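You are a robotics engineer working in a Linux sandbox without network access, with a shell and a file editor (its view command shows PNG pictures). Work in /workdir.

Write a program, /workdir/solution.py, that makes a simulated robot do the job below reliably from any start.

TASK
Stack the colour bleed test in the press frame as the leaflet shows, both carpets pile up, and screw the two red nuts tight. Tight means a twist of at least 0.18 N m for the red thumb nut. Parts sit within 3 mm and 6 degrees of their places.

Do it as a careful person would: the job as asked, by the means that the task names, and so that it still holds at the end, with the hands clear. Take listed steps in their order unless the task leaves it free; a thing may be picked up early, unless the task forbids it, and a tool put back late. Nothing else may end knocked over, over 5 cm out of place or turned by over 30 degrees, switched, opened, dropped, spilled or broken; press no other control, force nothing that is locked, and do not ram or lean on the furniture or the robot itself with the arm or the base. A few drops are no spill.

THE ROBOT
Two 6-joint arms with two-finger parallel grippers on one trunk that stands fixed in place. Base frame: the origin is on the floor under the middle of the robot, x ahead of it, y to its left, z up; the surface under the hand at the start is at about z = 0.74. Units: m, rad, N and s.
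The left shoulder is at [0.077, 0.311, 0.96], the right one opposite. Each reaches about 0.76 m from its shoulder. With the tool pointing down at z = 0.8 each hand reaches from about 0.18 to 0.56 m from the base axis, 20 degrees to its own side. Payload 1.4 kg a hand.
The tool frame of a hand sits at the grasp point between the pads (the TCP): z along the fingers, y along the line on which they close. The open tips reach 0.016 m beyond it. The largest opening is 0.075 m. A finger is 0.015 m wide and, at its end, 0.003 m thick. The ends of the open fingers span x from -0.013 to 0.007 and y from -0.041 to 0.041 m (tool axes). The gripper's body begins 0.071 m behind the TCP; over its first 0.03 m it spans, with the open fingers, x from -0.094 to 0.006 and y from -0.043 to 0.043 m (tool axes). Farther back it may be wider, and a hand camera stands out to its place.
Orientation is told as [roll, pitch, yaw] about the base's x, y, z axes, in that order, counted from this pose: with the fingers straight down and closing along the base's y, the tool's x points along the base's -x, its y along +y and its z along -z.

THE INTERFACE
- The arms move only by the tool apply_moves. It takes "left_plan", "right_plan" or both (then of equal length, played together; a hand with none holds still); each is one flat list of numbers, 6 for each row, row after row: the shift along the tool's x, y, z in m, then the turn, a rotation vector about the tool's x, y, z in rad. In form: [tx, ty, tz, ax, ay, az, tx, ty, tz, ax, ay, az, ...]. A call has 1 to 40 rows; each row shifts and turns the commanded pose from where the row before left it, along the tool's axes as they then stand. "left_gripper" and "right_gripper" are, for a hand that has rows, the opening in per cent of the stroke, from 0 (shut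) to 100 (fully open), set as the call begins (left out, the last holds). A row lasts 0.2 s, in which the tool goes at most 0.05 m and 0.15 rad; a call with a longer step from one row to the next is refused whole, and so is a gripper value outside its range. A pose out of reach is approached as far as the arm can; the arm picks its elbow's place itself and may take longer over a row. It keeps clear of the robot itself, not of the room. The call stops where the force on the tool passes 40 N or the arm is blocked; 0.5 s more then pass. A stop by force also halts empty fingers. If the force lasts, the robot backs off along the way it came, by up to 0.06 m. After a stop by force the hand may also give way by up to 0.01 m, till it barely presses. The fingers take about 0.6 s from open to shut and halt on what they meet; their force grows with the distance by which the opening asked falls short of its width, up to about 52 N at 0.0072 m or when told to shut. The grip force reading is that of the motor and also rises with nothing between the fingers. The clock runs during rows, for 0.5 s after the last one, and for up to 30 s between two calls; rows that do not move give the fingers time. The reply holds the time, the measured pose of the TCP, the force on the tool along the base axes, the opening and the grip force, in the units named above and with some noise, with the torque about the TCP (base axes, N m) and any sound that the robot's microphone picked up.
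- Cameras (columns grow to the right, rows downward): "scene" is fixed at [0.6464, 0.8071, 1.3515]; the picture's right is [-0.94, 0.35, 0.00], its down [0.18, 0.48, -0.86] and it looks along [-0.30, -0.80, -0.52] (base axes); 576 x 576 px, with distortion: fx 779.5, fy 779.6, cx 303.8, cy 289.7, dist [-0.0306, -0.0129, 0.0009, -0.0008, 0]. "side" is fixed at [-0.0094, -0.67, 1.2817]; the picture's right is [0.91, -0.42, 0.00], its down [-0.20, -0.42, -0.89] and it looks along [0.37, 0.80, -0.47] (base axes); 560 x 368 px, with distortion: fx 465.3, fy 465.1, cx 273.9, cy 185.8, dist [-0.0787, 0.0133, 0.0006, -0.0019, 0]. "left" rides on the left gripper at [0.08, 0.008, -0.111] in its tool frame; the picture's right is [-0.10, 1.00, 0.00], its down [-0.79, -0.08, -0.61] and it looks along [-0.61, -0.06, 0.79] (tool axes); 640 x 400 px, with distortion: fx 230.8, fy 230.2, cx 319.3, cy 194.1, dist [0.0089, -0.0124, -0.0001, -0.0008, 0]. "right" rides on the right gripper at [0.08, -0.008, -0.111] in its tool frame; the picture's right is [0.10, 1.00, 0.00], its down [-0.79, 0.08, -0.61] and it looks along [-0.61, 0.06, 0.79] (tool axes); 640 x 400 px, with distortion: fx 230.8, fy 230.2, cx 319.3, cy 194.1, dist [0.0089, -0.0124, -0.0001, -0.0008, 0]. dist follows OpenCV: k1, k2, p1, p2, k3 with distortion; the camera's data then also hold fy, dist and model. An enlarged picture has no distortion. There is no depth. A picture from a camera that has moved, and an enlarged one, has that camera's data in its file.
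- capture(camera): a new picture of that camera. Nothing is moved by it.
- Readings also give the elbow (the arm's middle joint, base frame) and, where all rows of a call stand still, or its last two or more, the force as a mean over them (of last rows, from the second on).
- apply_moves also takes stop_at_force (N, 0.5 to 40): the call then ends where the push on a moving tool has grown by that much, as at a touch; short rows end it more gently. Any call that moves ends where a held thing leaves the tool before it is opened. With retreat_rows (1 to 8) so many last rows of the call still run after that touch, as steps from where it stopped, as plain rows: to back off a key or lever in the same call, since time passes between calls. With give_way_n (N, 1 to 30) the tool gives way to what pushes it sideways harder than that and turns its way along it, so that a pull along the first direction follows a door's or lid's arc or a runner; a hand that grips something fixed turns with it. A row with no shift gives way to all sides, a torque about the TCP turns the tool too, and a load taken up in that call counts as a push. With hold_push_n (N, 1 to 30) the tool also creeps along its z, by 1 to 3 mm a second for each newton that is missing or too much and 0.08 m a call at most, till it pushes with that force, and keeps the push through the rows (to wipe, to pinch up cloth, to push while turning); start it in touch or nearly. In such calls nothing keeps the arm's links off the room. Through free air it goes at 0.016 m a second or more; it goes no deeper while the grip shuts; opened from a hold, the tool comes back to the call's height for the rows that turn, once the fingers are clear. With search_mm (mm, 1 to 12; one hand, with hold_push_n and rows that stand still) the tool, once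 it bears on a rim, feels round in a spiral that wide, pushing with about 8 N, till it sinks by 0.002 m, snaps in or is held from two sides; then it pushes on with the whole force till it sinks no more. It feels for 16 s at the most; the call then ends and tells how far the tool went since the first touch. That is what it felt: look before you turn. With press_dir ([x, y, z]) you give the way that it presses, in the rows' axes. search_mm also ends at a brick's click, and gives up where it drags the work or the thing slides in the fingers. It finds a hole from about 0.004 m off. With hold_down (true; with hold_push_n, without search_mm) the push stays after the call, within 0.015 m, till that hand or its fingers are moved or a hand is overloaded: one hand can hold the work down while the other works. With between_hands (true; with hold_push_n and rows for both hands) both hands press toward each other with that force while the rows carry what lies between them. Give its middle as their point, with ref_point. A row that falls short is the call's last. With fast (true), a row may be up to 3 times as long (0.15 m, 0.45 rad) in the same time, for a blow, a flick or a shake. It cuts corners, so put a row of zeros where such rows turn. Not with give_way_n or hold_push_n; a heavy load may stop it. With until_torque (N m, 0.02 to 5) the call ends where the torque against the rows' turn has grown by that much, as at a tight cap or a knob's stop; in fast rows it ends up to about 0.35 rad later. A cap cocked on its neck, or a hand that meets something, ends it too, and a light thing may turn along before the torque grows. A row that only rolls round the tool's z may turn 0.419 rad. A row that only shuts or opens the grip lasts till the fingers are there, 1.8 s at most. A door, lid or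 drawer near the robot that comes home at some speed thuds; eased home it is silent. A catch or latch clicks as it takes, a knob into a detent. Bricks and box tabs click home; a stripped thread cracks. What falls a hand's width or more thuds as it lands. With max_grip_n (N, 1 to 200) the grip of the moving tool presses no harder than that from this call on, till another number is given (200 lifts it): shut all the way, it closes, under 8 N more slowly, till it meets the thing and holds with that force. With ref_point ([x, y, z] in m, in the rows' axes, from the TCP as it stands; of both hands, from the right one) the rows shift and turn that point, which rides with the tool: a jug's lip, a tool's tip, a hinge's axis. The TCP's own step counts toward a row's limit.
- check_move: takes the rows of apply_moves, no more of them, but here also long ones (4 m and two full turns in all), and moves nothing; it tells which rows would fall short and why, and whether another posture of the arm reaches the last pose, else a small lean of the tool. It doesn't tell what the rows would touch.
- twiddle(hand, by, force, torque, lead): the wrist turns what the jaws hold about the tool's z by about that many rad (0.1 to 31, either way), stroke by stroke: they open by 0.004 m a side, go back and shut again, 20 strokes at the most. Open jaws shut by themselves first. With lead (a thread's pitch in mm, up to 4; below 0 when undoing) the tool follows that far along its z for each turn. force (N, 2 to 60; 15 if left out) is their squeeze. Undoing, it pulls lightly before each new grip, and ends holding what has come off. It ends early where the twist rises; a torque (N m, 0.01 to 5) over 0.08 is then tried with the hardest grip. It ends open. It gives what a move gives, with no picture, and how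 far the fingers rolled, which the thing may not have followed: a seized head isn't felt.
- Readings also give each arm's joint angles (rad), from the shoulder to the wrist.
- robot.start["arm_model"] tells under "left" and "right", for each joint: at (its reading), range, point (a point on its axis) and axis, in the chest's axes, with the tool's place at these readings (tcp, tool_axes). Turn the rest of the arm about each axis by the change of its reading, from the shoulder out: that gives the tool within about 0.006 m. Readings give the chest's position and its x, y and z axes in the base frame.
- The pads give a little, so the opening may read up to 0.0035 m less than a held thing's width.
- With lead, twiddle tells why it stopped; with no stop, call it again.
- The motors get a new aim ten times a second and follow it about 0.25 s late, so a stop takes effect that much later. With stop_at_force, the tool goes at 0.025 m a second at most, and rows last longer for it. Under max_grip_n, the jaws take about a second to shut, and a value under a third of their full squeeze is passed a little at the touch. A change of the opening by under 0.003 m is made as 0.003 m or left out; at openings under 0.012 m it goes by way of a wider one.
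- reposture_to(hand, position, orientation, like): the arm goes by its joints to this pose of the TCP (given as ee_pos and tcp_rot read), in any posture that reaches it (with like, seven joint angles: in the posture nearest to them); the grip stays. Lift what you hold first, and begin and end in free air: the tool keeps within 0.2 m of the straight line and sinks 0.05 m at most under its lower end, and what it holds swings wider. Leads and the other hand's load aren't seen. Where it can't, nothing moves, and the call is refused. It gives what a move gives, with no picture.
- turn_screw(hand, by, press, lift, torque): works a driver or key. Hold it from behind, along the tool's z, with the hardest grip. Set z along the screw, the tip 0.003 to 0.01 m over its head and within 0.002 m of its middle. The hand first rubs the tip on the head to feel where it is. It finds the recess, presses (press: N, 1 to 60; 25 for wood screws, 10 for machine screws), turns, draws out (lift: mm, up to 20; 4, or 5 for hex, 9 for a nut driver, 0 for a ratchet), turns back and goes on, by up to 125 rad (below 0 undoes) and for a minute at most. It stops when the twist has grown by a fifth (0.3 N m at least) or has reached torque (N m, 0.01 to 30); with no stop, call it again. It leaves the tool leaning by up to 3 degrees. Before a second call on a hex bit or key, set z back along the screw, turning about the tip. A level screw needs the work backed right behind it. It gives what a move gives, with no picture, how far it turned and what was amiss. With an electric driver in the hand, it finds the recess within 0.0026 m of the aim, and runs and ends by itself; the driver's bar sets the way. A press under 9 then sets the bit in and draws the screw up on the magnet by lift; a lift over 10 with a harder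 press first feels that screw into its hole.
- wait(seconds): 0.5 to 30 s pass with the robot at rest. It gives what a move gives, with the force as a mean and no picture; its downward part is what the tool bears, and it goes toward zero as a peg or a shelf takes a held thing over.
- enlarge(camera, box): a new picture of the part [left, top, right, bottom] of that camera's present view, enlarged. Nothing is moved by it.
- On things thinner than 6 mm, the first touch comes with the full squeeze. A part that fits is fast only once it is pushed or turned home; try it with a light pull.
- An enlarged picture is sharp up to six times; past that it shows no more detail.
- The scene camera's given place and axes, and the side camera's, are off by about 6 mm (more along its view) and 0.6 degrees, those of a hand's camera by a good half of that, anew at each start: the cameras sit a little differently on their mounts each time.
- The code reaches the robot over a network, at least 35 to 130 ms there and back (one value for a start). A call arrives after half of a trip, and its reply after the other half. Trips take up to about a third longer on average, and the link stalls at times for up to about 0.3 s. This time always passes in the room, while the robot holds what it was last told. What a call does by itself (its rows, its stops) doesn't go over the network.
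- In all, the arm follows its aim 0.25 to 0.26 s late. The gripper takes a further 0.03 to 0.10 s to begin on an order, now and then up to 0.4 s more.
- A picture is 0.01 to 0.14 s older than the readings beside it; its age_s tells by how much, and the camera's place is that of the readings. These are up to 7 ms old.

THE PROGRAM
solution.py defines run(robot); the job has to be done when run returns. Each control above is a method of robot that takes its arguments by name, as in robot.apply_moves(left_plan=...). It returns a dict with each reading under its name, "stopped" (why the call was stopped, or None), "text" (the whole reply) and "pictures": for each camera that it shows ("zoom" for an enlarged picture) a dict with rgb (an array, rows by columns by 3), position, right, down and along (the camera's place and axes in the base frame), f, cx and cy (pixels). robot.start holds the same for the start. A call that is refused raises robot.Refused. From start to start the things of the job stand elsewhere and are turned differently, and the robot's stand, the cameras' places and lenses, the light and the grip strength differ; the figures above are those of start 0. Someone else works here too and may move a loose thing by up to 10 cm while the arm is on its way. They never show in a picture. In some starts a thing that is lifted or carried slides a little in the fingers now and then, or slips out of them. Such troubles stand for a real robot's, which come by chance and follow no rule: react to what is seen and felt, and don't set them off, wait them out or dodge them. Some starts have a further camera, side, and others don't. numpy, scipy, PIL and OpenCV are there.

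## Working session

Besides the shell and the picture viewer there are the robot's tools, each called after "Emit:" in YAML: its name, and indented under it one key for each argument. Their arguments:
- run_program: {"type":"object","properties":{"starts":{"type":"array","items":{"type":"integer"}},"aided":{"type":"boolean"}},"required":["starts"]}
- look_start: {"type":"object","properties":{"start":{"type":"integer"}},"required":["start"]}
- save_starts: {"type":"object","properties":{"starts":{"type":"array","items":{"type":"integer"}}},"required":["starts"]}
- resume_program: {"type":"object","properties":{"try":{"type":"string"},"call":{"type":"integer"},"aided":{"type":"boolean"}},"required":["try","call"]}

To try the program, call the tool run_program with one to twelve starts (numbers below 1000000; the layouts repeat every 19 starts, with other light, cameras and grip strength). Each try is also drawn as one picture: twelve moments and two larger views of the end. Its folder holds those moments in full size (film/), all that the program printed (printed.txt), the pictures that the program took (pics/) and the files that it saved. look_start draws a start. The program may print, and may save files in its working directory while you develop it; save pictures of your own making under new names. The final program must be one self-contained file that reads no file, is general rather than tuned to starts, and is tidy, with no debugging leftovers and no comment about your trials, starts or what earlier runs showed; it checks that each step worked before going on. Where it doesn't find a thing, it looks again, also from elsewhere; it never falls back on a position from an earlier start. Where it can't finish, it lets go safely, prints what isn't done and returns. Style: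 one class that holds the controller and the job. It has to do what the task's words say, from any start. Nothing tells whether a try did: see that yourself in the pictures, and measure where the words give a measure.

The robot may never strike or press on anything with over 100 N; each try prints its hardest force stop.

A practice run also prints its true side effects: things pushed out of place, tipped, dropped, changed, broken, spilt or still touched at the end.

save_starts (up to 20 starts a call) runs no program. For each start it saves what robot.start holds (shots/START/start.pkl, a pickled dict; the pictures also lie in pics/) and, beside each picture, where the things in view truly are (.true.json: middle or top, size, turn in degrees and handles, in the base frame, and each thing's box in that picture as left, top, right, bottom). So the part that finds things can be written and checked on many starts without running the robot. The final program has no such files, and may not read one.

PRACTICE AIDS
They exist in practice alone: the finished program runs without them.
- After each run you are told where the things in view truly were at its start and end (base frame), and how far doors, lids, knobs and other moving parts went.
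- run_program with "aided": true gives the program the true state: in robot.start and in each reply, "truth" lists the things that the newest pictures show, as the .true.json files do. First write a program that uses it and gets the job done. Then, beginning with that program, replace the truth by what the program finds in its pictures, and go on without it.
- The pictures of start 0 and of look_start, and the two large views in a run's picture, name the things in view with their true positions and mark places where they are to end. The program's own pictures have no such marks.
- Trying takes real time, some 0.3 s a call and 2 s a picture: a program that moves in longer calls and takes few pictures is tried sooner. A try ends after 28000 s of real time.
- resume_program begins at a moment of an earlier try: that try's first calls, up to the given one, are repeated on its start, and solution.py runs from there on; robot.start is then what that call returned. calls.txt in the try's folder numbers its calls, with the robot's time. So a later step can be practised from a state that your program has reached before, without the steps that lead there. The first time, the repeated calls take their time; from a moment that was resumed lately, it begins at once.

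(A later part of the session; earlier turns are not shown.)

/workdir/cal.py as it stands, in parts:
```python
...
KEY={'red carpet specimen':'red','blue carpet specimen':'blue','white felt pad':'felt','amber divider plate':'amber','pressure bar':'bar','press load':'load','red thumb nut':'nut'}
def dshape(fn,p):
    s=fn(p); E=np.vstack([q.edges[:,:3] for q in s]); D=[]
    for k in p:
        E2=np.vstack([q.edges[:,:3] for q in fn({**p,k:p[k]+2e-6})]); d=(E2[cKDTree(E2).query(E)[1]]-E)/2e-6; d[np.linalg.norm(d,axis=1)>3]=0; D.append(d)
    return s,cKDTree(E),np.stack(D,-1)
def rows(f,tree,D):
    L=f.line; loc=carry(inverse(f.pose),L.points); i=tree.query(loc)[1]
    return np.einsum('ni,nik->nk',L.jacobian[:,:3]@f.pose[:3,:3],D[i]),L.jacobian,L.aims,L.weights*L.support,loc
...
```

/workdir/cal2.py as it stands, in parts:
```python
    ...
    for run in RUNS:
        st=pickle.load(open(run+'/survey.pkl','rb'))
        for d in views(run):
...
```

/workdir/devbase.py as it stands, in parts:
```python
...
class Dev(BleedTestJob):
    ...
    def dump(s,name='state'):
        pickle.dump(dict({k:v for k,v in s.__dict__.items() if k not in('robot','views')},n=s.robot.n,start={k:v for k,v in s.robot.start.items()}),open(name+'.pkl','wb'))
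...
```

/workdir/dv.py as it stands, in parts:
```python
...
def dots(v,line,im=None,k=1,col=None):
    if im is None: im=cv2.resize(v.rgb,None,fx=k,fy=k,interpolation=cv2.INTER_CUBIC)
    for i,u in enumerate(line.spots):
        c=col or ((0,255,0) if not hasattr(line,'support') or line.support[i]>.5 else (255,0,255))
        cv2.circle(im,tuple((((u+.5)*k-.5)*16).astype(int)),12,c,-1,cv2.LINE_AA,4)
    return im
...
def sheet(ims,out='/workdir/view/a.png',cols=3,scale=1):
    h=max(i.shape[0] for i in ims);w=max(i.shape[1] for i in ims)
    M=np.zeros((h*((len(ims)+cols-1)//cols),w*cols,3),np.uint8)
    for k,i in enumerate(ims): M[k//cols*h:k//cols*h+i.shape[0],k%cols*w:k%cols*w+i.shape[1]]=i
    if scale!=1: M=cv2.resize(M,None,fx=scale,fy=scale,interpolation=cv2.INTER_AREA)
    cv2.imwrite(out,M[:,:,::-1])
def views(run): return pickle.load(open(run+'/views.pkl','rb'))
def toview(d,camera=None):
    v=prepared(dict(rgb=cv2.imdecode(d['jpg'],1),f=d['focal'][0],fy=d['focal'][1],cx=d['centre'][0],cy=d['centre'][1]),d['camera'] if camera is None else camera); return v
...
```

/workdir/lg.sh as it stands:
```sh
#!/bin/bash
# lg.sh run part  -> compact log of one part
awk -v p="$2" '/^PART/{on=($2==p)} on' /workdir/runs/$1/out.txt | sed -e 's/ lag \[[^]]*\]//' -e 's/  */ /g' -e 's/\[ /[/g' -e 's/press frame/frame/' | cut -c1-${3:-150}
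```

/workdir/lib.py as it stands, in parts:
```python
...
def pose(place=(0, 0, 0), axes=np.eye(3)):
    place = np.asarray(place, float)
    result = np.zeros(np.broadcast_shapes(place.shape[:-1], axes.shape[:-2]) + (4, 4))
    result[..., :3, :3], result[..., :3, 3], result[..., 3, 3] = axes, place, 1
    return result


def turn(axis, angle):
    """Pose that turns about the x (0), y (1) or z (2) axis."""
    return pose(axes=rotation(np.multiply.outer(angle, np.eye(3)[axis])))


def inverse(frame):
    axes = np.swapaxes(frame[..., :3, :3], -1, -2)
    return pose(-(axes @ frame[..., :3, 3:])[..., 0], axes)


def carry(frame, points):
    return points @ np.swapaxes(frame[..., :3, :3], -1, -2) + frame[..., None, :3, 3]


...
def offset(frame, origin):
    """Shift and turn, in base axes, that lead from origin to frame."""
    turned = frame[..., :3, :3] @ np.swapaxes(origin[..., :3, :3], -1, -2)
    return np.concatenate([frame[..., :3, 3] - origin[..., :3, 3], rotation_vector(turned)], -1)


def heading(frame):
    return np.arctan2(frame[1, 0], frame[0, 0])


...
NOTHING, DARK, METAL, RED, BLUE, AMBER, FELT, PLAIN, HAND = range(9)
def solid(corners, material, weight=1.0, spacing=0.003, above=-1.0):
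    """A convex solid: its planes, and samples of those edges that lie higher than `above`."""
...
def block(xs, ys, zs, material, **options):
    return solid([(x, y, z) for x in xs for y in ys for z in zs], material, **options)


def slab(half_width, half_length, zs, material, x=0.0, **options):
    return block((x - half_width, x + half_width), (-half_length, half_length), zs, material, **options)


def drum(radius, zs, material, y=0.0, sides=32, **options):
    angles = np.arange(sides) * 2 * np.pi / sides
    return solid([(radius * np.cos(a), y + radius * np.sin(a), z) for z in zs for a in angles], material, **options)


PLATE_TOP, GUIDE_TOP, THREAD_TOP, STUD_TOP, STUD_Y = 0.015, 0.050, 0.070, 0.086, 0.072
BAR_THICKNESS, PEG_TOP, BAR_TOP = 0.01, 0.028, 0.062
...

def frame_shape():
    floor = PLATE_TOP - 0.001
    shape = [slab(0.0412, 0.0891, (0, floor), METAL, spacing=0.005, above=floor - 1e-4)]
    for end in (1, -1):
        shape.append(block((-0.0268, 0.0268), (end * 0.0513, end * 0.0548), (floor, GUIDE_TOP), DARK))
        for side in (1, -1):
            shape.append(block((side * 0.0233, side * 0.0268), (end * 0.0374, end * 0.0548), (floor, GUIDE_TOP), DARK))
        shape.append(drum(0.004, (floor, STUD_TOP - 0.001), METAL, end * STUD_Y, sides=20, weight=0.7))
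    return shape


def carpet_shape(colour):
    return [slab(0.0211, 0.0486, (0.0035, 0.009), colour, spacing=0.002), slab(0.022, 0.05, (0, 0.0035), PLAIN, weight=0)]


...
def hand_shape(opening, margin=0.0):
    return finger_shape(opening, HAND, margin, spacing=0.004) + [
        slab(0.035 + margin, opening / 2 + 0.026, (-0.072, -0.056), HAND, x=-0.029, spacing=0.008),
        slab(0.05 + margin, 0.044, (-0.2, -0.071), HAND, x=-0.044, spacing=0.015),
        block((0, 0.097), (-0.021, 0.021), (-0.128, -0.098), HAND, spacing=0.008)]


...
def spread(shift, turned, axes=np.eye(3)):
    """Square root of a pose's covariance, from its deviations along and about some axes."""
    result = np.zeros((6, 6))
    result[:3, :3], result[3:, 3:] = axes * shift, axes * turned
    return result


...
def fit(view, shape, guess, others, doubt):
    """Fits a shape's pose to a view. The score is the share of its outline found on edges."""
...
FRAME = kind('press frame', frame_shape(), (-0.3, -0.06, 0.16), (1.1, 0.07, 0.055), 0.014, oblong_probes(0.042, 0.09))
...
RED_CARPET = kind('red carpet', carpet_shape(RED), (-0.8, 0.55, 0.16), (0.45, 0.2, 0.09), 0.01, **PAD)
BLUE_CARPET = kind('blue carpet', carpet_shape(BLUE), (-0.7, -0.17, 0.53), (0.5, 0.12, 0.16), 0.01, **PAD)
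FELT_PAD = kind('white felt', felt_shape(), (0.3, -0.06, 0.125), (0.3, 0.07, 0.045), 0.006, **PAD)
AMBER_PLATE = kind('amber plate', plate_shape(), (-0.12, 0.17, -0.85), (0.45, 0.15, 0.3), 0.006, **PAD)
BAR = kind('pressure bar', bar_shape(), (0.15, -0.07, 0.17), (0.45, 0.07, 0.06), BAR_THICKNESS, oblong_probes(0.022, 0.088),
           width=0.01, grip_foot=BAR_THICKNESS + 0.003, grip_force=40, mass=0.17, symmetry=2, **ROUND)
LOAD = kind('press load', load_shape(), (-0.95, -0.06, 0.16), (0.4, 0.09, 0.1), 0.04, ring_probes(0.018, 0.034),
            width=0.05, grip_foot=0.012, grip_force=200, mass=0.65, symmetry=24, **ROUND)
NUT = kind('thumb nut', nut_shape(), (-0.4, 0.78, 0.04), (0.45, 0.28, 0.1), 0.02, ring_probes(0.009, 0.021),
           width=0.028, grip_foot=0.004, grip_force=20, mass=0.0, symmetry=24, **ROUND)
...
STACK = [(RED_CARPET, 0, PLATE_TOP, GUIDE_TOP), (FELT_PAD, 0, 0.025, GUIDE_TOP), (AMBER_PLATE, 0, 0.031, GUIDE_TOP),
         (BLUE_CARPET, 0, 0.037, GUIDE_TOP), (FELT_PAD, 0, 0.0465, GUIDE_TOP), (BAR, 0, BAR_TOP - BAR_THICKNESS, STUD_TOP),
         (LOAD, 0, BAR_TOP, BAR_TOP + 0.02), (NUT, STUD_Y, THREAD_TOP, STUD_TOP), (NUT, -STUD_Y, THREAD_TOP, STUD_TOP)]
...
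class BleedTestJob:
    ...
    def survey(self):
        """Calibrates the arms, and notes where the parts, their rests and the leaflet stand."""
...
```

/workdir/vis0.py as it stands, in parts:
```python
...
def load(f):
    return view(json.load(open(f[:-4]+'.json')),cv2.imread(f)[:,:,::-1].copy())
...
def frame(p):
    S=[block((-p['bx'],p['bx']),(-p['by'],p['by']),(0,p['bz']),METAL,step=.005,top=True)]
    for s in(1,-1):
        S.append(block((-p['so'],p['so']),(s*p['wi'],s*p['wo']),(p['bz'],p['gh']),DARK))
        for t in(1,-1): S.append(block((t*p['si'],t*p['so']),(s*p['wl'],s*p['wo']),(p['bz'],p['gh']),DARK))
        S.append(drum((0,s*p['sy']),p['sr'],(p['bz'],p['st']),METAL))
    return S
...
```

View /workdir/view/a.png

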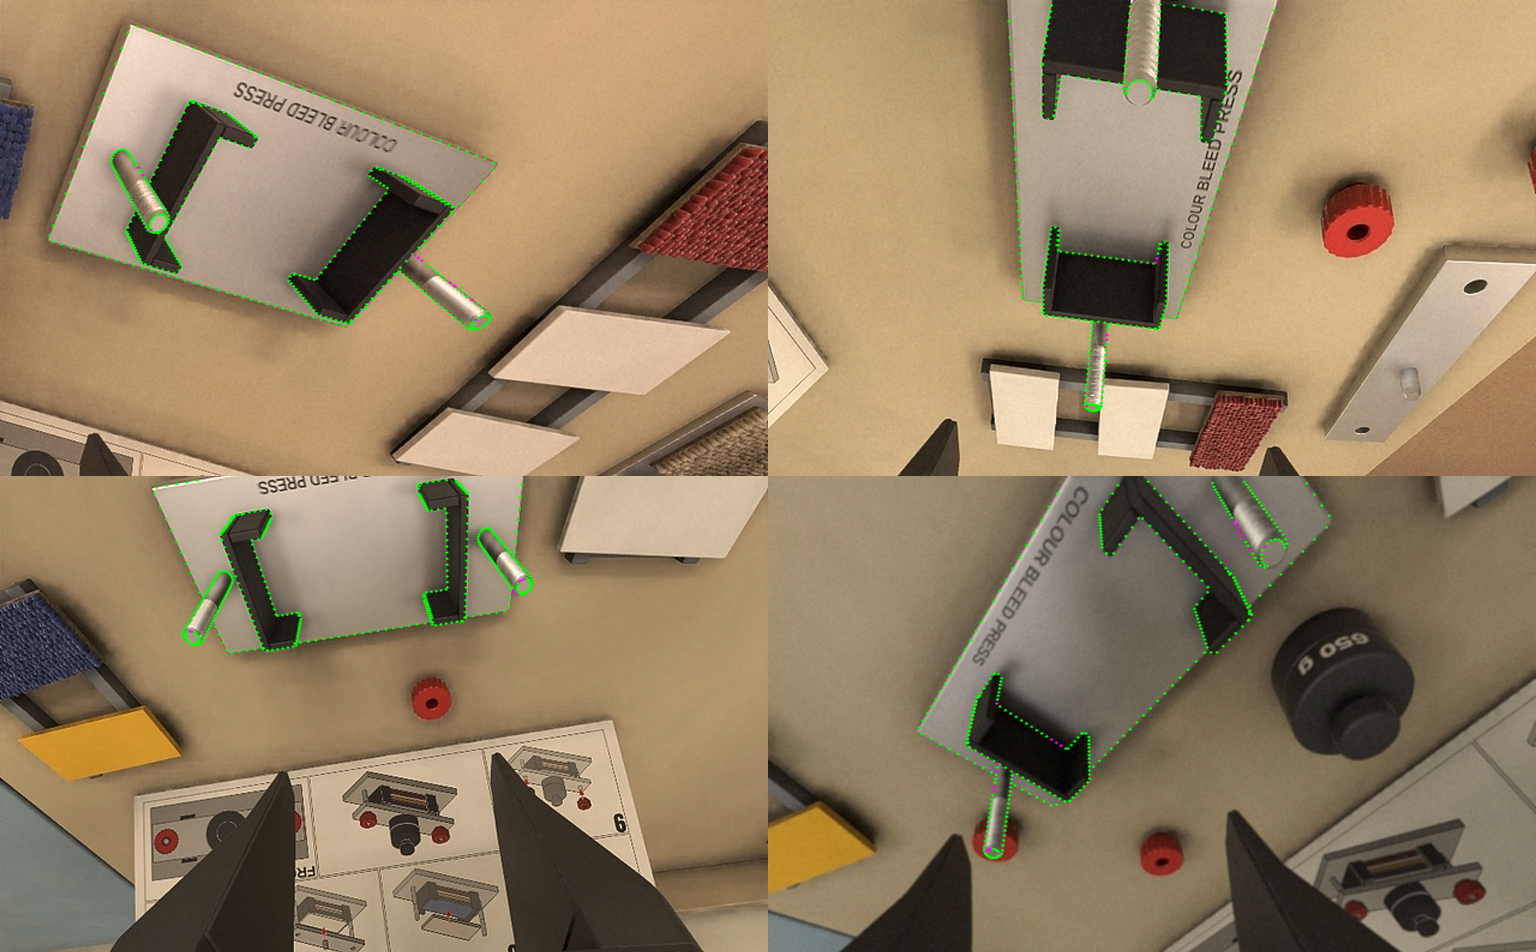

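```bash
cd /workdir; python - <<'E'
import re
s=open('core.py').read()
s=s.replace('''def drum(radius, zs, material, y=0.0, sides=32, **options):
    angles = np.arange(sides) * 2 * np.pi / sides
    return solid([(radius * np.cos(a), y + radius * np.sin(a), z) for z in zs for a in angles], material, **options)
''','''def drum(radii, zs, material, y=0.0, sides=32, **options):
    """A round solid with one radius, or with a radius for each height."""
    angles = np.arange(sides) * 2 * np.pi / sides
    return solid([(r * np.cos(a), y + r * np.sin(a), z) for r, z in np.broadcast(radii, zs) for a in angles], material, **options)
''')
s=s.replace("STUD_Y = 0.015, 0.050,","STUD_Y = 0.015, 0.051,")
a=s.index('def frame_shape'); b=s.index('def carpet_shape')
s=s[:a]+'''def frame_shape():
    shape, floor = [slab(0.0415, 0.0893, (0, 0.0145), METAL, spacing=0.005, above=0.0144)], 0.0157
    for end in (1, -1):
        shape.append(block((-0.0267, 0.0267), (end * 0.0512, end * 0.0548), (floor, GUIDE_TOP), DARK))
        for side in (1, -1):
            shape.append(block((side * 0.0233, side * 0.0267), (end * 0.0374, end * 0.0548), (floor, GUIDE_TOP), DARK))
        shape.append(drum((0.0039, 0.0039, 0.003), (floor, 0.0845, STUD_TOP), METAL, end * STUD_Y, sides=20, weight=0.7))
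    return shape


'''+s[b:]
open('core.py','w').write(s)
E
cat core.py job_*.py > lib.py
cat > mkset.py <<'E'
# labelled set of held things: python mkset.py 'runs/023_*' out.pkl
from cal import *
K=dict(red=RED_CARPET,blue=BLUE_CARPET,felt=FELT_PAD,amber=AMBER_PLATE,bar=BAR,load=LOAD,nut=NUT); ORD='red felt amber blue felt bar load nut nut'.split()
def stack(i,frame): return [(k.shape,frame@pose((0,y,z))) for k,y,z,_ in STACK[:i]]
if __name__=='__main__':
  out=[]
  for run in sorted(glob.glob(sys.argv[1])):
    for d in views(run):
        if 'grip' not in d: continue
        i=d['tag']; key=ORD[i]; F=[t for t in d['truth'] if t['name']=='press frame']; C=[t for t in d['truth'] if KEY.get(t['name'])==key]
        guess=d['tool']@d['grip2']
        if not F or not C or np.linalg.norm((inverse(d['frame'])@guess)[:2,3]-[0,STACK[i][1]])>.025 or F[0]['yaw']!=-90: continue
        v=toview(d); shape=K[key].shape; hand=(hand_shape(d['opening'],.0015),d['tool'])
        f=fit(v,FRAME.shape,d['frame'],[hand,(shape,guess)]+stack(i,d['frame']),spread([.002]*3,[.006]*3))
        Fp=pose([*F[0]['centre'][:2],.74]); Fp=Fp if abs(offset(Fp,f.pose)[5])<1.5 else Fp@turn(2,np.pi)
        t=min(C,key=lambda t:np.linalg.norm(np.array(t['centre'])-carry(Fp@inverse(f.pose),guess[None,:3,3])[0]))
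        rel=inverse(f.pose)@guess; c=carry(inverse(Fp),np.array([t['centre']]))[0]
        out.append(dict(d,run=run,key=key,i=i,frame2=f.pose,fscore=f.score,fcov=np.linalg.inv(f.information+np.eye(6)),c=c,h=t['size'][2]/2,yaw=np.radians(t['yaw']+90),tilt=t['tilt'],rel=rel,truth=None))
  pickle.dump(out,open(sys.argv[2],'wb'))
  import collections; print(collections.Counter((e['key'],e['tilt']<2) for e in out)); print(np.mean([e['fscore'] for e in out]))
E
time python mkset.py 'runs/023_*' set23.pkl
```

```text
Traceback (most recent call last):
  File "/workdir/mkset.py", line 11, in <module>
    guess=d['tool']@d['grip2']
                    ~^^^^^^^^^
KeyError: 'grip2'

real	0m8.465s
user	0m15.974s
sys	0m0.271s
```

```bash
cd /workdir; sed -i "s/guess=d\['tool'\]@d\['grip2'\]/guess=d['tool']@d.get('grip2',d['grip'])/" mkset.py; time python mkset.py 'runs/023_*' set23.pkl
cat > cal3.py <<'E'
from mkset import *
S=pickle.load(open('set23.pkl','rb'))
def truepose(e):
    rel=e['rel']; yaw=heading(rel)
    if e['key'] not in('load','nut'): yaw=e['yaw']+np.pi*round((yaw-e['yaw'])/np.pi)
    return e['frame2']@pose(e['c'])@turn(2,yaw)@pose((0,0,-e['h']))
def blinds(e): return [(hand_shape(e['opening'],.0015),e['tool']),(FRAME.shape,e['frame2'])]+stack(e['i'],e['frame2'])
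def calib(keys,fn,p,its=4,fixed=(),show=True):
    data=[dict(e,v=toview(e),P=truepose(e)) for e in S if e['key'] in keys and e['tilt']<=1 and e['fscore']>.7]
    lib_h=lib.hunt; lib.hunt=lambda v,s,p,o,d:p
    for it in range(its):
        H=np.diag([1e12 if k in fixed else 1e5 for k in p]); g=0; sc=[]; err=[]; cache={}
        for e in data:
            w_=round(e['opening'],4) if e['key']=='felt' else e['key']
            if w_ not in cache: cache[w_]=dshape(lambda p:fn(p,e),p)
            s,tree,D=cache[w_]; sg=np.array([.0005]*3+[.006+.012*e['tilt']]*2+[.005])
            f=fit(e['v'],s,e['P'],blinds(e),np.diag(sg))
            if f.score<.5: continue
            e['f']=f; A,J,r,w,loc=rows(f,tree,D); sc.append(f.score); w=w*.2/.875**2; dr=offset(f.pose,e['P']); err.append(dr)
            A=np.vstack([A,np.zeros((6,len(p)))]); J=np.vstack([J,np.eye(6)]); r=np.r_[r,-dr]; w=np.r_[w,1/sg**2]
            Kk=np.linalg.solve(J.T*w@J,J.T*w@np.c_[A,r]); R=np.c_[A,r]-J@Kk; H=H+R[:,:-1].T*w@R[:,:-1]; g=g+R[:,:-1].T*w@R[:,-1]
        dp=np.linalg.solve(H,g); p={k:v+x for (k,v),x in zip(p.items(),dp)}
        if it in(0,its-1): print(keys,len(sc),'%.3f'%np.mean(sc),{k:round(float(v)*1e3,2) for k,v in p.items()},'rms',(np.sqrt(np.mean(np.square(err),0))*1e3).round(2))
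    lib.hunt=lib_h; data=[e for e in data if 'f' in e]
    return p,[dots(e['v'],e['f'].line) for e in data[1::max(1,len(data)//2)][:2]]
if __name__=='__main__':
    ims=[]
    ims+=calib(['felt'],lambda p,e:[slab(e['opening']/2+p['w'],p['l'],(p['z0'],p['z1']),FELT,spacing=.002)],dict(w=0,l=.0498,z0=.0003,z1=.0057))[1]
    ims+=calib(['red','blue'],lambda p,e:[slab(p['w'],p['l'],(p['z0'],p['z1']),RED if e['key']=='red' else BLUE,spacing=.002),slab(.022,.05,(0,.003),PLAIN,weight=0)],dict(w=.0211,l=.0486,z0=.0035,z1=.009))[1]
    ims+=calib(['amber'],lambda p,e:[slab(p['w'],p['l'],(p['z0'],p['z1']),AMBER,spacing=.002)],dict(w=.022,l=.0496,z0=0,z1=.006))[1]
    sheet(ims,cols=2)
E
time python cal3.py
```

```text
Counter({('felt', True): 50, ('felt', False): 36, ('red', True): 24, ('bar', True): 20, ('amber', True): 16, ('blue', True): 16, ('nut', True): 7, ('bar', False): 5, ('load', False): 3, ('nut', False): 3, ('load', True): 1})
0.8166300430219782
real	0m16.625s
user	0m31.584s
sys	0m0.523s
Traceback (most recent call last):
  File "/workdir/cal3.py", line 28, in <module>
    ims+=calib(['felt'],lambda p,e:[slab(e['opening']/2+p['w'],p['l'],(p['z0'],p['z1']),FELT,spacing=.002)],dict(w=0,l=.0498,z0=.0003,z1=.0057))[1]
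         ~~~~~^^^^^^^^^^^^^^^^^^^^^^^^^^^^^^^^^^^^^^^^^^^^^^^^^^^^^^^^^^^^^^^^^^^^^^^^^^^^^^^^^^^^^^^^^^^^^^^^^^^^^^^^^^^^^^^^^^^^^^^^^^^^^^^^^^
  File "/workdir/cal3.py", line 15, in calib
    if w_ not in cache: cache[w_]=dshape(lambda p:fn(p,e),p)
                                  ~~~~~~^^^^^^^^^^^^^^^^^^^^
  File "/workdir/cal.py", line 8, in dshape
    s=fn(p); E=np.vstack([q.edges[:,:3] for q in s]); D=[]
  File "/workdir/cal3.py", line 15, in <lambda>
    if w_ not in cache: cache[w_]=dshape(lambda p:fn(p,e),p)
                                                  ~~^^^^^
  File "/workdir/cal3.py", line 28, in <lambda>
    ims+=calib(['felt'],lambda p,e:[slab(e['opening']/2+p['w'],p['l'],(p['z0'],p['z1']),FELT,spacing=.002)],dict(w=0,l=.0498,z0=.0003,z1=.0057))[1]
                                    ~~~~^^^^^^^^^^^^^^^^^^^^^^^^^^^^^^^^^^^^^^^^^^^^^^^^^^^^^^^^^^^^^^^^^^
  File "/workdir/lib.py", line 217, in slab
    return block((x - half_width, x + half_width), (-half_length, half_length), zs, material, **options)
  File "/workdir/lib.py", line 213, in block
    return solid([(x, y, z) for x in xs for y in ys for z in zs], material, **options)
  File "/workdir/lib.py", line 196, in solid
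    hull = ConvexHull(corners)
  File "scipy/spatial/_qhull.pyx", line 2492, in scipy.spatial._qhull.ConvexHull.__init__
  File "scipy/spatial/_qhull.pyx", line 356, in scipy.spatial._qhull._Qhull.__init__
scipy.spatial._qhull.QhullError: QH6013 qhull input error: input is less than 3-dimensional since all points have the same x coordinate    0

While executing:  | qhull i Qt
Options selected for Qhull 2020.2.r 2020/08/31:
  run-id 1427017903  incidence  Qtriangulate  _pre-merge  _zero-centrum
  _max-width 0.1  Error-roundoff 4.8e-17  _one-merge 3.4e-16
  _near-inside 1.7e-15  Visible-distance 9.7e-17  U-max-coplanar 9.7e-17
  Width-outside 1.9e-16  _wide-facet 5.8e-16  _maxoutside 3.9e-16


real	0m2.492s
user	0m2.416s
sys	0m0.264s
```

View /workdir/view/a.png

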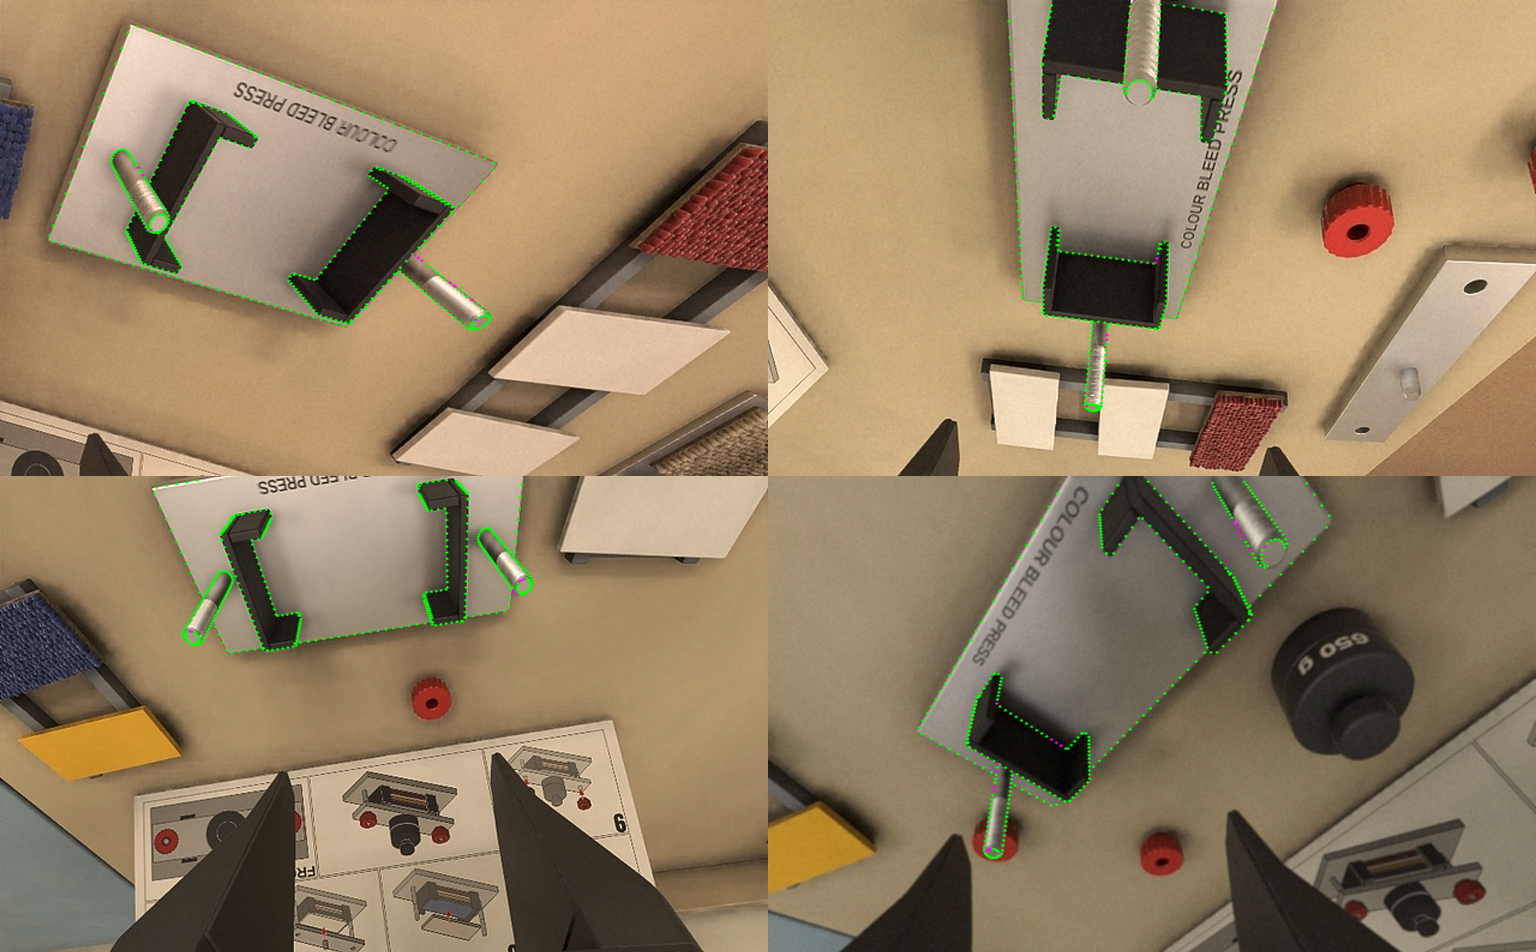

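```bash
cd /workdir; sed -i "s/^S=pickle.load(open('set23.pkl','rb'))/S=[e for e in pickle.load(open('set23.pkl','rb')) if e['opening']>K[e['key']].width*.6]/" cal3.py; time python cal3.py; python - <<'E'
from cal3 import *
print([(e['run'][9:],e['n'],round(e['opening']*1e3,1)) for e in S if e['key']=='felt'][::4])
print([(round(e['opening']*1e3,1)) for e in S if e['key'] in('red','amber','bar','load','nut')][::3])
E
```

```text
['felt'] 49 0.793 {'w': 0.12, 'l': 50.04, 'z0': 0.01, 'z1': 5.66} rms [ 0.31  0.44  0.33 10.78  6.57  2.23]
['felt'] 49 0.806 {'w': 0.13, 'l': 50.18, 'z0': -0.04, 'z1': 5.65} rms [0.32 0.36 0.34 9.21 6.77 2.34]
['red', 'blue'] 40 0.790 {'w': 21.05, 'l': 48.69, 'z0': 3.41, 'z1': 8.28} rms [0.22 0.19 0.5  8.92 5.45 2.1 ]
['red', 'blue'] 40 0.802 {'w': 21.03, 'l': 48.73, 'z0': 3.49, 'z1': 8.28} rms [0.21 0.18 0.29 8.46 5.66 2.23]
['amber'] 16 0.833 {'w': 21.79, 'l': 49.71, 'z0': 0.6, 'z1': 5.85} rms [0.24 0.53 0.43 9.56 3.85 1.91]
['amber'] 16 0.847 {'w': 21.8, 'l': 49.64, 'z0': 0.66, 'z1': 5.89} rms [ 0.25  0.28  0.41 10.42  3.52  2.28]
[('start1', 155, 38.9), ('start1', 295, 43.1), ('start1', 318, 43.3), ('start1', 378, 39.2), ('start11', 165, 39.1), ('start11', 222, 39.2), ('start11', 273, 39.2), ('start12', 178, 39.3), ('start15', 142, 38.9), ('start15', 263, 38.9), ('start3', 254, 39.3), ('start4', 261, 38.9), ('start6', 253, 39.4), ('start7', 262, 39.4), ('start7', 307, 38.7), ('start7', 388, 43.1), ('start7', 413, 43.1), ('start7', 489, 38.7), ('start7', 514, 38.7), ('start8', 253, 38.9), ('start8', 306, 39.4)]
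[43.6, 43.6, 43.5, 43.5, 43.2, 9.3, 9.3, 9.3, 9.3, 9.3, 43.5, 43.5, 9.3, 49.0, 27.0, 27.4, 43.3, 43.2, 43.5, 9.2, 43.4, 43.5, 43.2, 49.5, 25.8, 43.4, 43.4]
real	0m11.340s
user	0m11.247s
sys	0m0.248s
```

```bash
cd /workdir; python - <<'E'
from cal3 import *
last=None
for run in RUNS:
    V=[d for d in views(run) if 'grip' in d]; row=[]
    for d in V:
        key=ORD[d['tag']]; C=[t for t in d['truth'] if KEY.get(t['name'])==key]
        if not C: continue
        p=(d['tool']@d['grip'])[:3,3]; t=min(C,key=lambda t:np.linalg.norm(np.array(t['centre'])-p))
        e=[e for e in S if e['run']==run and e['n']==d['n']]
        s='%d'%t['tilt']
        if e:
            g=inverse(d['tool'])@truepose(e[0])@pose((0,0,0)); o=(g[:3,3]-d['grip'][:3,3])*1e3; s+='(%.0f,%.0f)'%(o[0],o[2]) if np.abs(o).max()>1.9 else ''
        row.append((f' | {key}:' if last!=(run,d['tag']) else ' ')+s); last=(run,d['tag'])
    print(run[9:],''.join(row))
E
```

```text
start1  | red:1 0 1 | felt:1 0 0 | amber:1 0(1,-2) 1 | blue:1 1 1 | felt:0 1 1(-3,1) 3(-3,-1) 2(-2,1) 0 8(-2,2) 0 8(-1,2) 1(-2,0) 3(-2,0) 10(-2,2) 8(-3,4)
start11  | red:0 1 0 | felt:0 1(-3,1) 5(-2,5) 1(-3,1) 2(-3,1) 0 1(-3,2) 2(-4,2) 1(-3,2) 1(-6,6) 1 2(-3,4) 2(-3,3) 2(-3,2) 1(-3,2) 179 175 177(-3,2)
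start12  | red:0 1 1 0 | felt:1 1(-2,1) 2(-3,1) | amber:0 1 1 | blue:0 0 1 | felt:1 1(0,5) 0(-3,0) | bar:0
start15  | red:1 1 0 | felt:1 1 0 1 1 | amber:0 0 1 | blue:0 1 1 | felt:1 0 0 | bar:1 1 1 1 1 1 1 1 2 1 1 1 1 2 1 1 1 1
start2  | red:1 1 0
start3  | red:1 0 0 | felt:0 0 0 | amber:1 0 1 | blue:1 1 0 | felt:1 1 0 | bar:1 1 0 4(0,5) 1 2 1 | load:1 3(3,4) 3 | nut:0 2 1(3,-2) 2(2,-2) 4 | nut:1 1(2,-3) 0(3,-2)
start4  | red:0 1 0 | felt:1 1 0 | amber:1 1 1 | blue:0 0 1 | felt:0 1 1 | bar:0
start5 
start6  | red:1 1(3,5) 1 | felt:0 1 0 | amber:1 0 0 | blue:0 0 1 | felt:1 1 1(-3,3) | bar:0 1 0 2 1
start7  | red:0 1 0 | felt:1 1 0 | amber:1 1 1 | blue:1 0 1 | felt:1 0(-3,3) 1(-4,3) 3 3(-3,-0) 4(-2,0) 2 3(-3,0) 3(-2,1) 2 2(-5,4) 3(-4,4) 3(-5,4) 1(-4,3) 2 2(-4,3) 2(-4,4) 2 2(-4,5) 2(-4,5) 2(-4,2) 1(-5,5)
start8  | red:1 0 0 | felt:0 1 1 | amber:1 0 1 | blue:1 1 1 | felt:0 0 1 1 1 0 1 1 | bar:1 1 1 | load:3 3 1 | nut:0 1 1(2,-1) | nut:1 1 1
start9  | red:0 0 0 1 1 | felt:1 1(2,4) 2(-2,0) 15 15(2,3) 0 0
```

```bash
cd /workdir; ./lg.sh 023_start9 1 200 | grep -v "step" | head -60; ./lg.sh 023_start11 1 200 | grep -v "step\|fit" | tail -32
```

```text
PART 1 white felt 150 195.4
 PICK left cost 1.3 yaw -64 tilt 14 shift [0. 0.0032 0.0173]
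 fit 153 white felt 0.87 144 [-0.4 1.8 -0.1 0.2 0.1 -23.2]
 fit 156 white felt 0.86 144 [-0.1 -0. -0.3 0.4 0.2 -0.2]
 squeeze 160 0.04 13.1
 fit 163 ? 0.85 88 [0.3 -0.1 -0.1 -0.2 -0.6 1.6]
 fit 163 ? 0.85 89 [-0.4 1.7 -0.2 -27.5 -12.1 5.3]
 TRUTH lifted white felt true [29. 262. 43.] -65.0 1 mine-true [1. 0.2 0.4] yaw -65.2 tilt 0.6
 fit 166 frame 0.80 277 [0.5 0.5 0.1 5.9 -1.7 2.3]
 fit 166 ? 0.45 89 [-0.1 0.2 -0.7 -0.1 1.9 8.9]
 fit 166 ? 0.83 93 [0. 2. -5.2 -26.3 0.4 1.3]
 TRUTH white felt true [2. -1. 78.] -91.0 1 mine-true [0.1 1.9 -1.5] yaw -90.2 tilt 1.9
 fit 170 frame 0.81 285 [-0.1 0. -0.3 3.1 -0.8 -0.9]
 fit 170 ? 0.84 94 [-0.3 0.1 0.1 0.2 -0.2 0.5]
 fit 170 ? 0.86 94 [-0.2 0.9 0.9 10.8 -0.5 -0.1]
 TRUTH white felt true [2. -4. 66.] -90.0 2 mine-true [-0.1 2.9 -1.1] yaw -89.9 tilt 0.3
 WIGGLE 175 0.003 [0.5 -0.7 -2.3 -1.3 -0.2 1.7]
 WIGGLE 177 0.003 [0.4 -0.5 -3.4 5.9 10.9 0.2]
 WIGGLE 180 0.003 [1.1 0.7 0.1 6.9 -2.3 4.5]
 WIGGLE 181 0.005 [-0.4 0.7 -0.7 4.3 -2.9 1.2]
 REGROUP 181 Trouble('the white felt does not go down into its place')
 !! 184 apply_moves stopped in row 5 (left hand): the held thing left the tool; the commanded pose is now the measured one ['stopped in row 5 (left hand): the held thing left the tool; the commanded p
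 fit 186 frame 0.85 303 [0.6 0.5 0.5 -9.8 3.1 2. ]
 fit 186 ? 0.60 92 [0.1 -0.4 -0.3 -0. 1.6 9.4]
 fit 186 ? 0.69 92 [0.1 -1.8 -1.9 -9.4 2.9 14.3]
 TRUTH white felt true [1. -5. 41.] -90.0 15 mine-true [-1.2 1.7 34.3] yaw -89.5 tilt 0.4
 REGROUP 187 Trouble('the white felt slipped out of the fingers')
 squeeze 190 0.014 0.1
 fit 195 white felt 0.79 143 [-0.2 -3.9 -5.1 -107.7 -12.2 39.7]
 TRUTH FOUND white felt true [1. -5. 41.] -90.0 15 mine-true [-4.6 0.6 7. ] yaw -87.6 tilt 5.9
 PICK left cost 1.3 yaw -87 tilt 21 shift [0. 0.0032 0.0173]
 fit 199 white felt 0.66 133 [2.2 2.9 0.8 -0.2 -0.1 -18.4]
 fit 202 white felt 0.68 128 [0.4 -0.2 -0.5 -0. -0.1 -2.7]
 squeeze 206 0.0003 0.0
 REGROUP 206 Trouble('the fingers did not close on the white felt')
 squeeze 209 0.0143 0.0
 fit 214 white felt 0.82 139 [-1.9 -2.5 -4.4 -120.6 -26.2 18.2]
 TRUTH FOUND white felt true [1. -5. 41.] -90.0 15 mine-true [-4. 0.8 5.8] yaw -87.7 tilt 6.8
 PICK left cost 1.3 yaw -87 tilt 21 shift [0. 0.0032 0.0173]
 fit 217 white felt 0.71 133 [2. 1.7 0.7 -0.2 -0.1 -14.3]
 fit 220 white felt 0.73 135 [0.3 -0.9 -0.9 -0. -0.1 -1.3]
 squeeze 224 0.0 0.3
 REGROUP 224 Trouble('the fingers did not close on the white felt')
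 squeeze 227 0.014 0.0
 fit 232 white felt 0.84 139 [-2.7 -1.6 -3.7 -134.4 -17.9 5.4]
 TRUTH FOUND white felt true [0. -5. 41.] -90.0 15 mine-true [-3.4 0.1 4.9] yaw -88.2 tilt 7.5
 PICK left cost 1.3 yaw -88 tilt 22 shift [0. 0.0032 0.0173]
 fit 235 white felt 0.73 134 [1.6 1.2 0.6 -0.1 -0.1 -15. ]
 fit 239 white felt 0.73 133 [0.3 -1.4 -1.2 0. -0.1 -1.1]
 squeeze 243 0.0389 9.7
 fit 246 ? 0.61 93 [-0.1 -0.3 0.4 0. 1.5 0.9]
 fit 246 ? 0.80 95 [0.2 2.7 -2.8 -113.7 -2.6 -6.9]
 TRUTH lifted white felt true [-1. -3. 68.] -90.0 15 mine-true [-0.7 1.5 0.9] yaw -89.5 tilt 13.5
 !! 247 apply_moves stopped in row 5 (left hand): the held thing left the tool; the commanded pose is now the measured one ['stopped in row 5 (left hand): the held thing left the tool; the commanded p
 fit 250 frame 0.85 283 [-0.4 -0.8 -0.1 -0.4 1.6 -0.9]
 fit 250 ? 0.57 93 [-2. -0.1 -0.3 0. 1.5 13.4]
 fit 250 ? 0.66 106 [-1.8 6.8 -9.5 -74.3 -0.3 3. ]
 TRUTH white felt true [1. -1. 28.] -90.0 0 mine-true [-0.8 8.6 42.4] yaw -90.0 tilt 4.4
 REGROUP 251 Trouble('the white felt slipped out of the fingers')
 squeeze 254 0.014 0.0
 squeeze 252 0.0392 9.6
 TRUTH lifted white felt true [-25. 235. 42.] -54.0 1 mine-true [-2.3 2.5 -1.8] yaw -53.8 tilt 0.8
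 TRUTH white felt true [4. -4. 80.] -90.0 2 mine-true [-0.4 4.7 -0.3] yaw -90.0 tilt 0.8
 TRUTH white felt true [0. -5. 62.] -90.0 2 mine-true [0.2 4.4 0.8] yaw -90.3 tilt 0.7
 WIGGLE 267 0.003 [2.6 -1. -0.4 -8.5 -3.9 2.2]
 WIGGLE 268 0.005 [1.4 0. 0.5 2.2 -2.4 -2.3]
 REGROUP 268 Trouble('the white felt does not go down into its place')
 TRUTH white felt true [1. -4. 71.] -90.0 2 mine-true [0.1 4.6 0.7] yaw -90.0 tilt 0.6
 TRUTH white felt true [2. -5. 68.] -90.0 1 mine-true [0.5 3.9 0.6] yaw -90.0 tilt 0.5
 WIGGLE 282 0.003 [1.9 -2.9 -0.6 -8.9 -1.1 5.2]
 WIGGLE 283 0.005 [1.2 -0.3 0.1 -1. -4.7 -5.8]
 REGROUP 283 Trouble('the white felt does not go down into its place')
 !! 286 apply_moves stopped in row 12 (left hand): the held thing left the tool; the commanded pose is now the measured one ['stopped in row 12 (left hand): the held thing left the tool; the commanded
 REGROUP 286 Trouble('the white felt slipped out of the fingers')
 squeeze 289 0.014 0.1
 PICK left cost 2.7 yaw -41 tilt 24 shift [0. 0.0219 0.0175]
 squeeze 304 0.0391 11.1
 TRUTH lifted white felt true [57. 116. 27.] -40.0 179 mine-true [-1.7 -0.4 -1.8] yaw -40.1 tilt 0.8
 TRUTH white felt true [5. 1. 81.] -89.0 175 mine-true [0.1 4. -1.4] yaw -89.4 tilt 2.6
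 TRUTH white felt true [1. -6. 64.] -90.0 177 mine-true [0.3 4.7 -0.4] yaw -90.3 tilt 0.2
 WIGGLE 321 0.003 [1.7 -0.7 -2.8 -7. -5.3 -0.9]
 WIGGLE 323 0.003 [-0. -0.2 -2. 2.8 7. 0.2]
 WIGGLE 325 0.003 [0.4 0.1 -3.4 -2.9 -2.8 2.8]
 WIGGLE 326 0.005 [-0.7 0.5 -0.8 4.4 2.5 -3.7]
 WIGGLE 328 0.003 [0. 0.1 -4.2 3. 2.6 1.7]
 WIGGLE 330 0.003 [-0.4 -0.1 -0.3 0. -2.1 4.4]
 WIGGLE 331 0.005 [-0.1 -0.7 0.1 5.7 -0.4 -0. ]
 REGROUP 331 Trouble('the white felt does not go down into its place')
 REGROUP 333 None
 before release [59.2 113.2 -26.8 -13. 1.9 868.8]
 squeeze 342 0.058 0.0
real 459 cpu 29 sim 501.3 calls 345
```

```bash
cd /workdir; cat > cal4.py <<'E'
from cal3 import *
def lathe(*a,**k): return drum(*a,**k)
def bar_fn(p,e):
    return [slab(p['w'],p['l'],(p['z0'],p['z1']),METAL),drum(0.005,(p['z1'],p['pz']),METAL,sides=20,weight=0.4)]+[drum(p['hr'],(p['z1']-1e-4,p['z1']+5e-5),DARK,end*STUD_Y,sides=20,weight=2,above=p['z1']) for end in (1,-1)]
def load_fn(p,e): return [drum(p['r'],(p['z0'],p['z1']),DARK,sides=64),drum(0.008,(p['z1'],p['z2']),DARK),drum(p['k'],(p['z2'],p['z3']),DARK)]
def nut_fn(p,e): return [drum(p['r'],(p['z0'],p['z1']),RED,sides=48,spacing=0.0015),drum(0.009,(0,p['z0']),RED,weight=0.3),drum(p['hr'],(p['z1']-1e-4,p['z1']+5e-5),DARK,sides=24,above=p['z1'],spacing=0.0015)]
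if __name__=='__main__':
    ims=[]
    ims+=calib(['bar'],bar_fn,dict(w=.0215,l=.0875,z0=0.0005,z1=.0098,pz=.027,hr=.005),its=6)[1]
    ims+=calib(['nut'],nut_fn,dict(r=.0137,z0=.0063,z1=.0195,hr=.0042),its=6)[1]
    sheet(ims,cols=2)
E
python cal4.py
```

```text
['bar'] 20 0.828 {'w': 21.9, 'l': 87.92, 'z0': 0.64, 'z1': 9.94, 'pz': 27.13, 'hr': 4.83} rms [0.45 0.38 0.44 5.96 8.54 1.87]
['bar'] 20 0.838 {'w': 21.91, 'l': 87.95, 'z0': 0.59, 'z1': 9.88, 'pz': 27.23, 'hr': 4.81} rms [0.28 0.35 0.28 5.63 6.7  1.89]
['nut'] 7 0.706 {'r': 13.28, 'z0': 6.64, 'z1': 19.58, 'hr': 4.43} rms [0.27 0.25 0.45 2.53 9.01 0.01]
['nut'] 7 0.734 {'r': 12.95, 'z0': 6.86, 'z1': 19.83, 'hr': 4.66} rms [0.21 0.19 0.38 2.72 5.98 0.  ]
```

View /workdir/view/a.png

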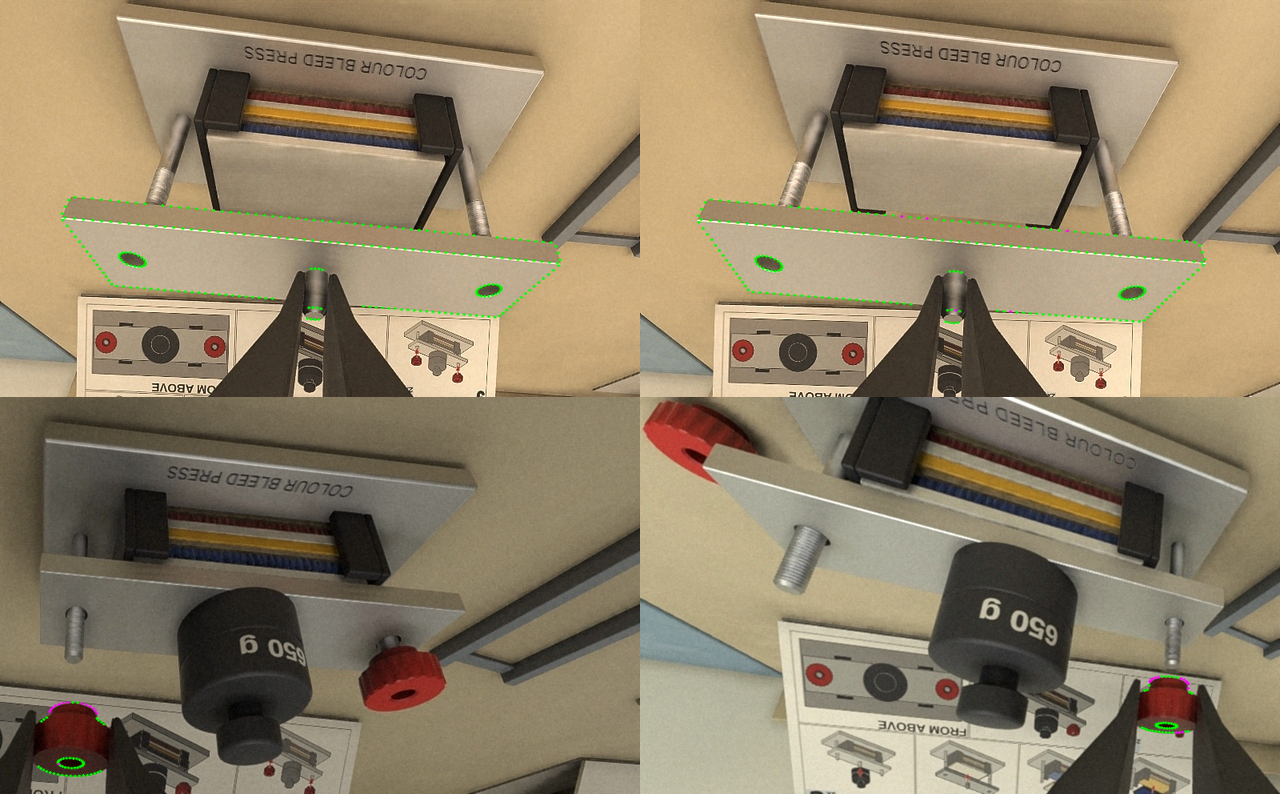

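```bash
cd /workdir; cat > cal5.py <<'E'
from cal4 import *
import cal3
def seated(runs,key,imin):
    out=[]
    for run in runs:
        st=pickle.load(open(run+'/survey.pkl','rb'))
        for d in views(run):
            if d['tag']=='' or d['tag']<imin or d['full'] or 'grip' in d: continue
            F=[t for t in d['truth'] if t['name']=='press frame']
            if not F or F[0]['yaw']!=-90: continue
            Fp=pose([*F[0]['centre'][:2],.74]); Fp=Fp if abs(offset(Fp,st['frame'])[5])<1.5 else Fp@turn(2,np.pi)
            v=toview(d); f=None
            for t in d['truth']:
                c=carry(inverse(Fp),np.array([t['centre']]))[0]
                if KEY.get(t['name'])==key and abs(c[0])<.004 and abs(c[1])<.08 and c[2]>.02:
                    i=ORD.index(key) if key!='felt' else d['tag']
                    f=f or fit(v,FRAME.shape,st['frame'],[(hand_shape(d['opening'],.0015),d['tool'])]+stack(7,st['frame']),spread([.004]*3,[.01]*3))
                    out.append(dict(d,run=run,key=key,i=i,frame2=f.pose,fscore=f.score,c=c,h=t['size'][2]/2,yaw=np.radians(t['yaw']+90),tilt=t['tilt'],rel=np.eye(4),truth=None))
    return out
if __name__=='__main__':
    R=['runs/023_start3','runs/023_start8']; cal3.S+=seated(R,'nut',7)+seated(R,'load',6)
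    def nut_fn(p,e): return [drum(p['r'],(p['z0'],p['z1']),RED,sides=48,spacing=0.0015),drum(p['b'],(p['zb'],p['z0']),RED),drum(p['hr'],(p['z1']-1e-4,p['z1']+5e-5),DARK,sides=24,above=p['z1'],spacing=0.0015)]
    ims=calib(['nut'],nut_fn,dict(r=.0135,z0=.0063,z1=.0197,hr=.0045,b=.008,zb=.0003),its=8)[1]
    ims+=calib(['load'],load_fn,dict(r=.025,z0=.0004,z1=.0396,z2=.0504,z3=.0615,k=.012),its=6)[1]
    sheet(ims,cols=2)
E
python cal5.py
```

```text
['nut'] 34 0.759 {'r': 13.68, 'z0': 7.25, 'z1': 19.94, 'hr': 4.52, 'b': 8.2, 'zb': 0.59} rms [0.25 0.24 0.3  1.51 3.49 0.03]
['nut'] 34 0.791 {'r': 13.81, 'z0': 8.02, 'z1': 19.78, 'hr': 4.36, 'b': 8.44, 'zb': 0.7} rms [0.27 0.17 0.22 1.36 2.56 0.01]
['load'] 20 0.834 {'r': 24.82, 'z0': 0.87, 'z1': 40.16, 'z2': 50.79, 'z3': 61.62, 'k': 11.71} rms [0.38 0.42 0.33 2.73 2.5  0.05]
['load'] 20 0.842 {'r': 24.83, 'z0': 0.79, 'z1': 40.18, 'z2': 51.39, 'z3': 61.62, 'k': 11.7} rms [0.39 0.34 0.26 1.9  1.73 0.03]
```

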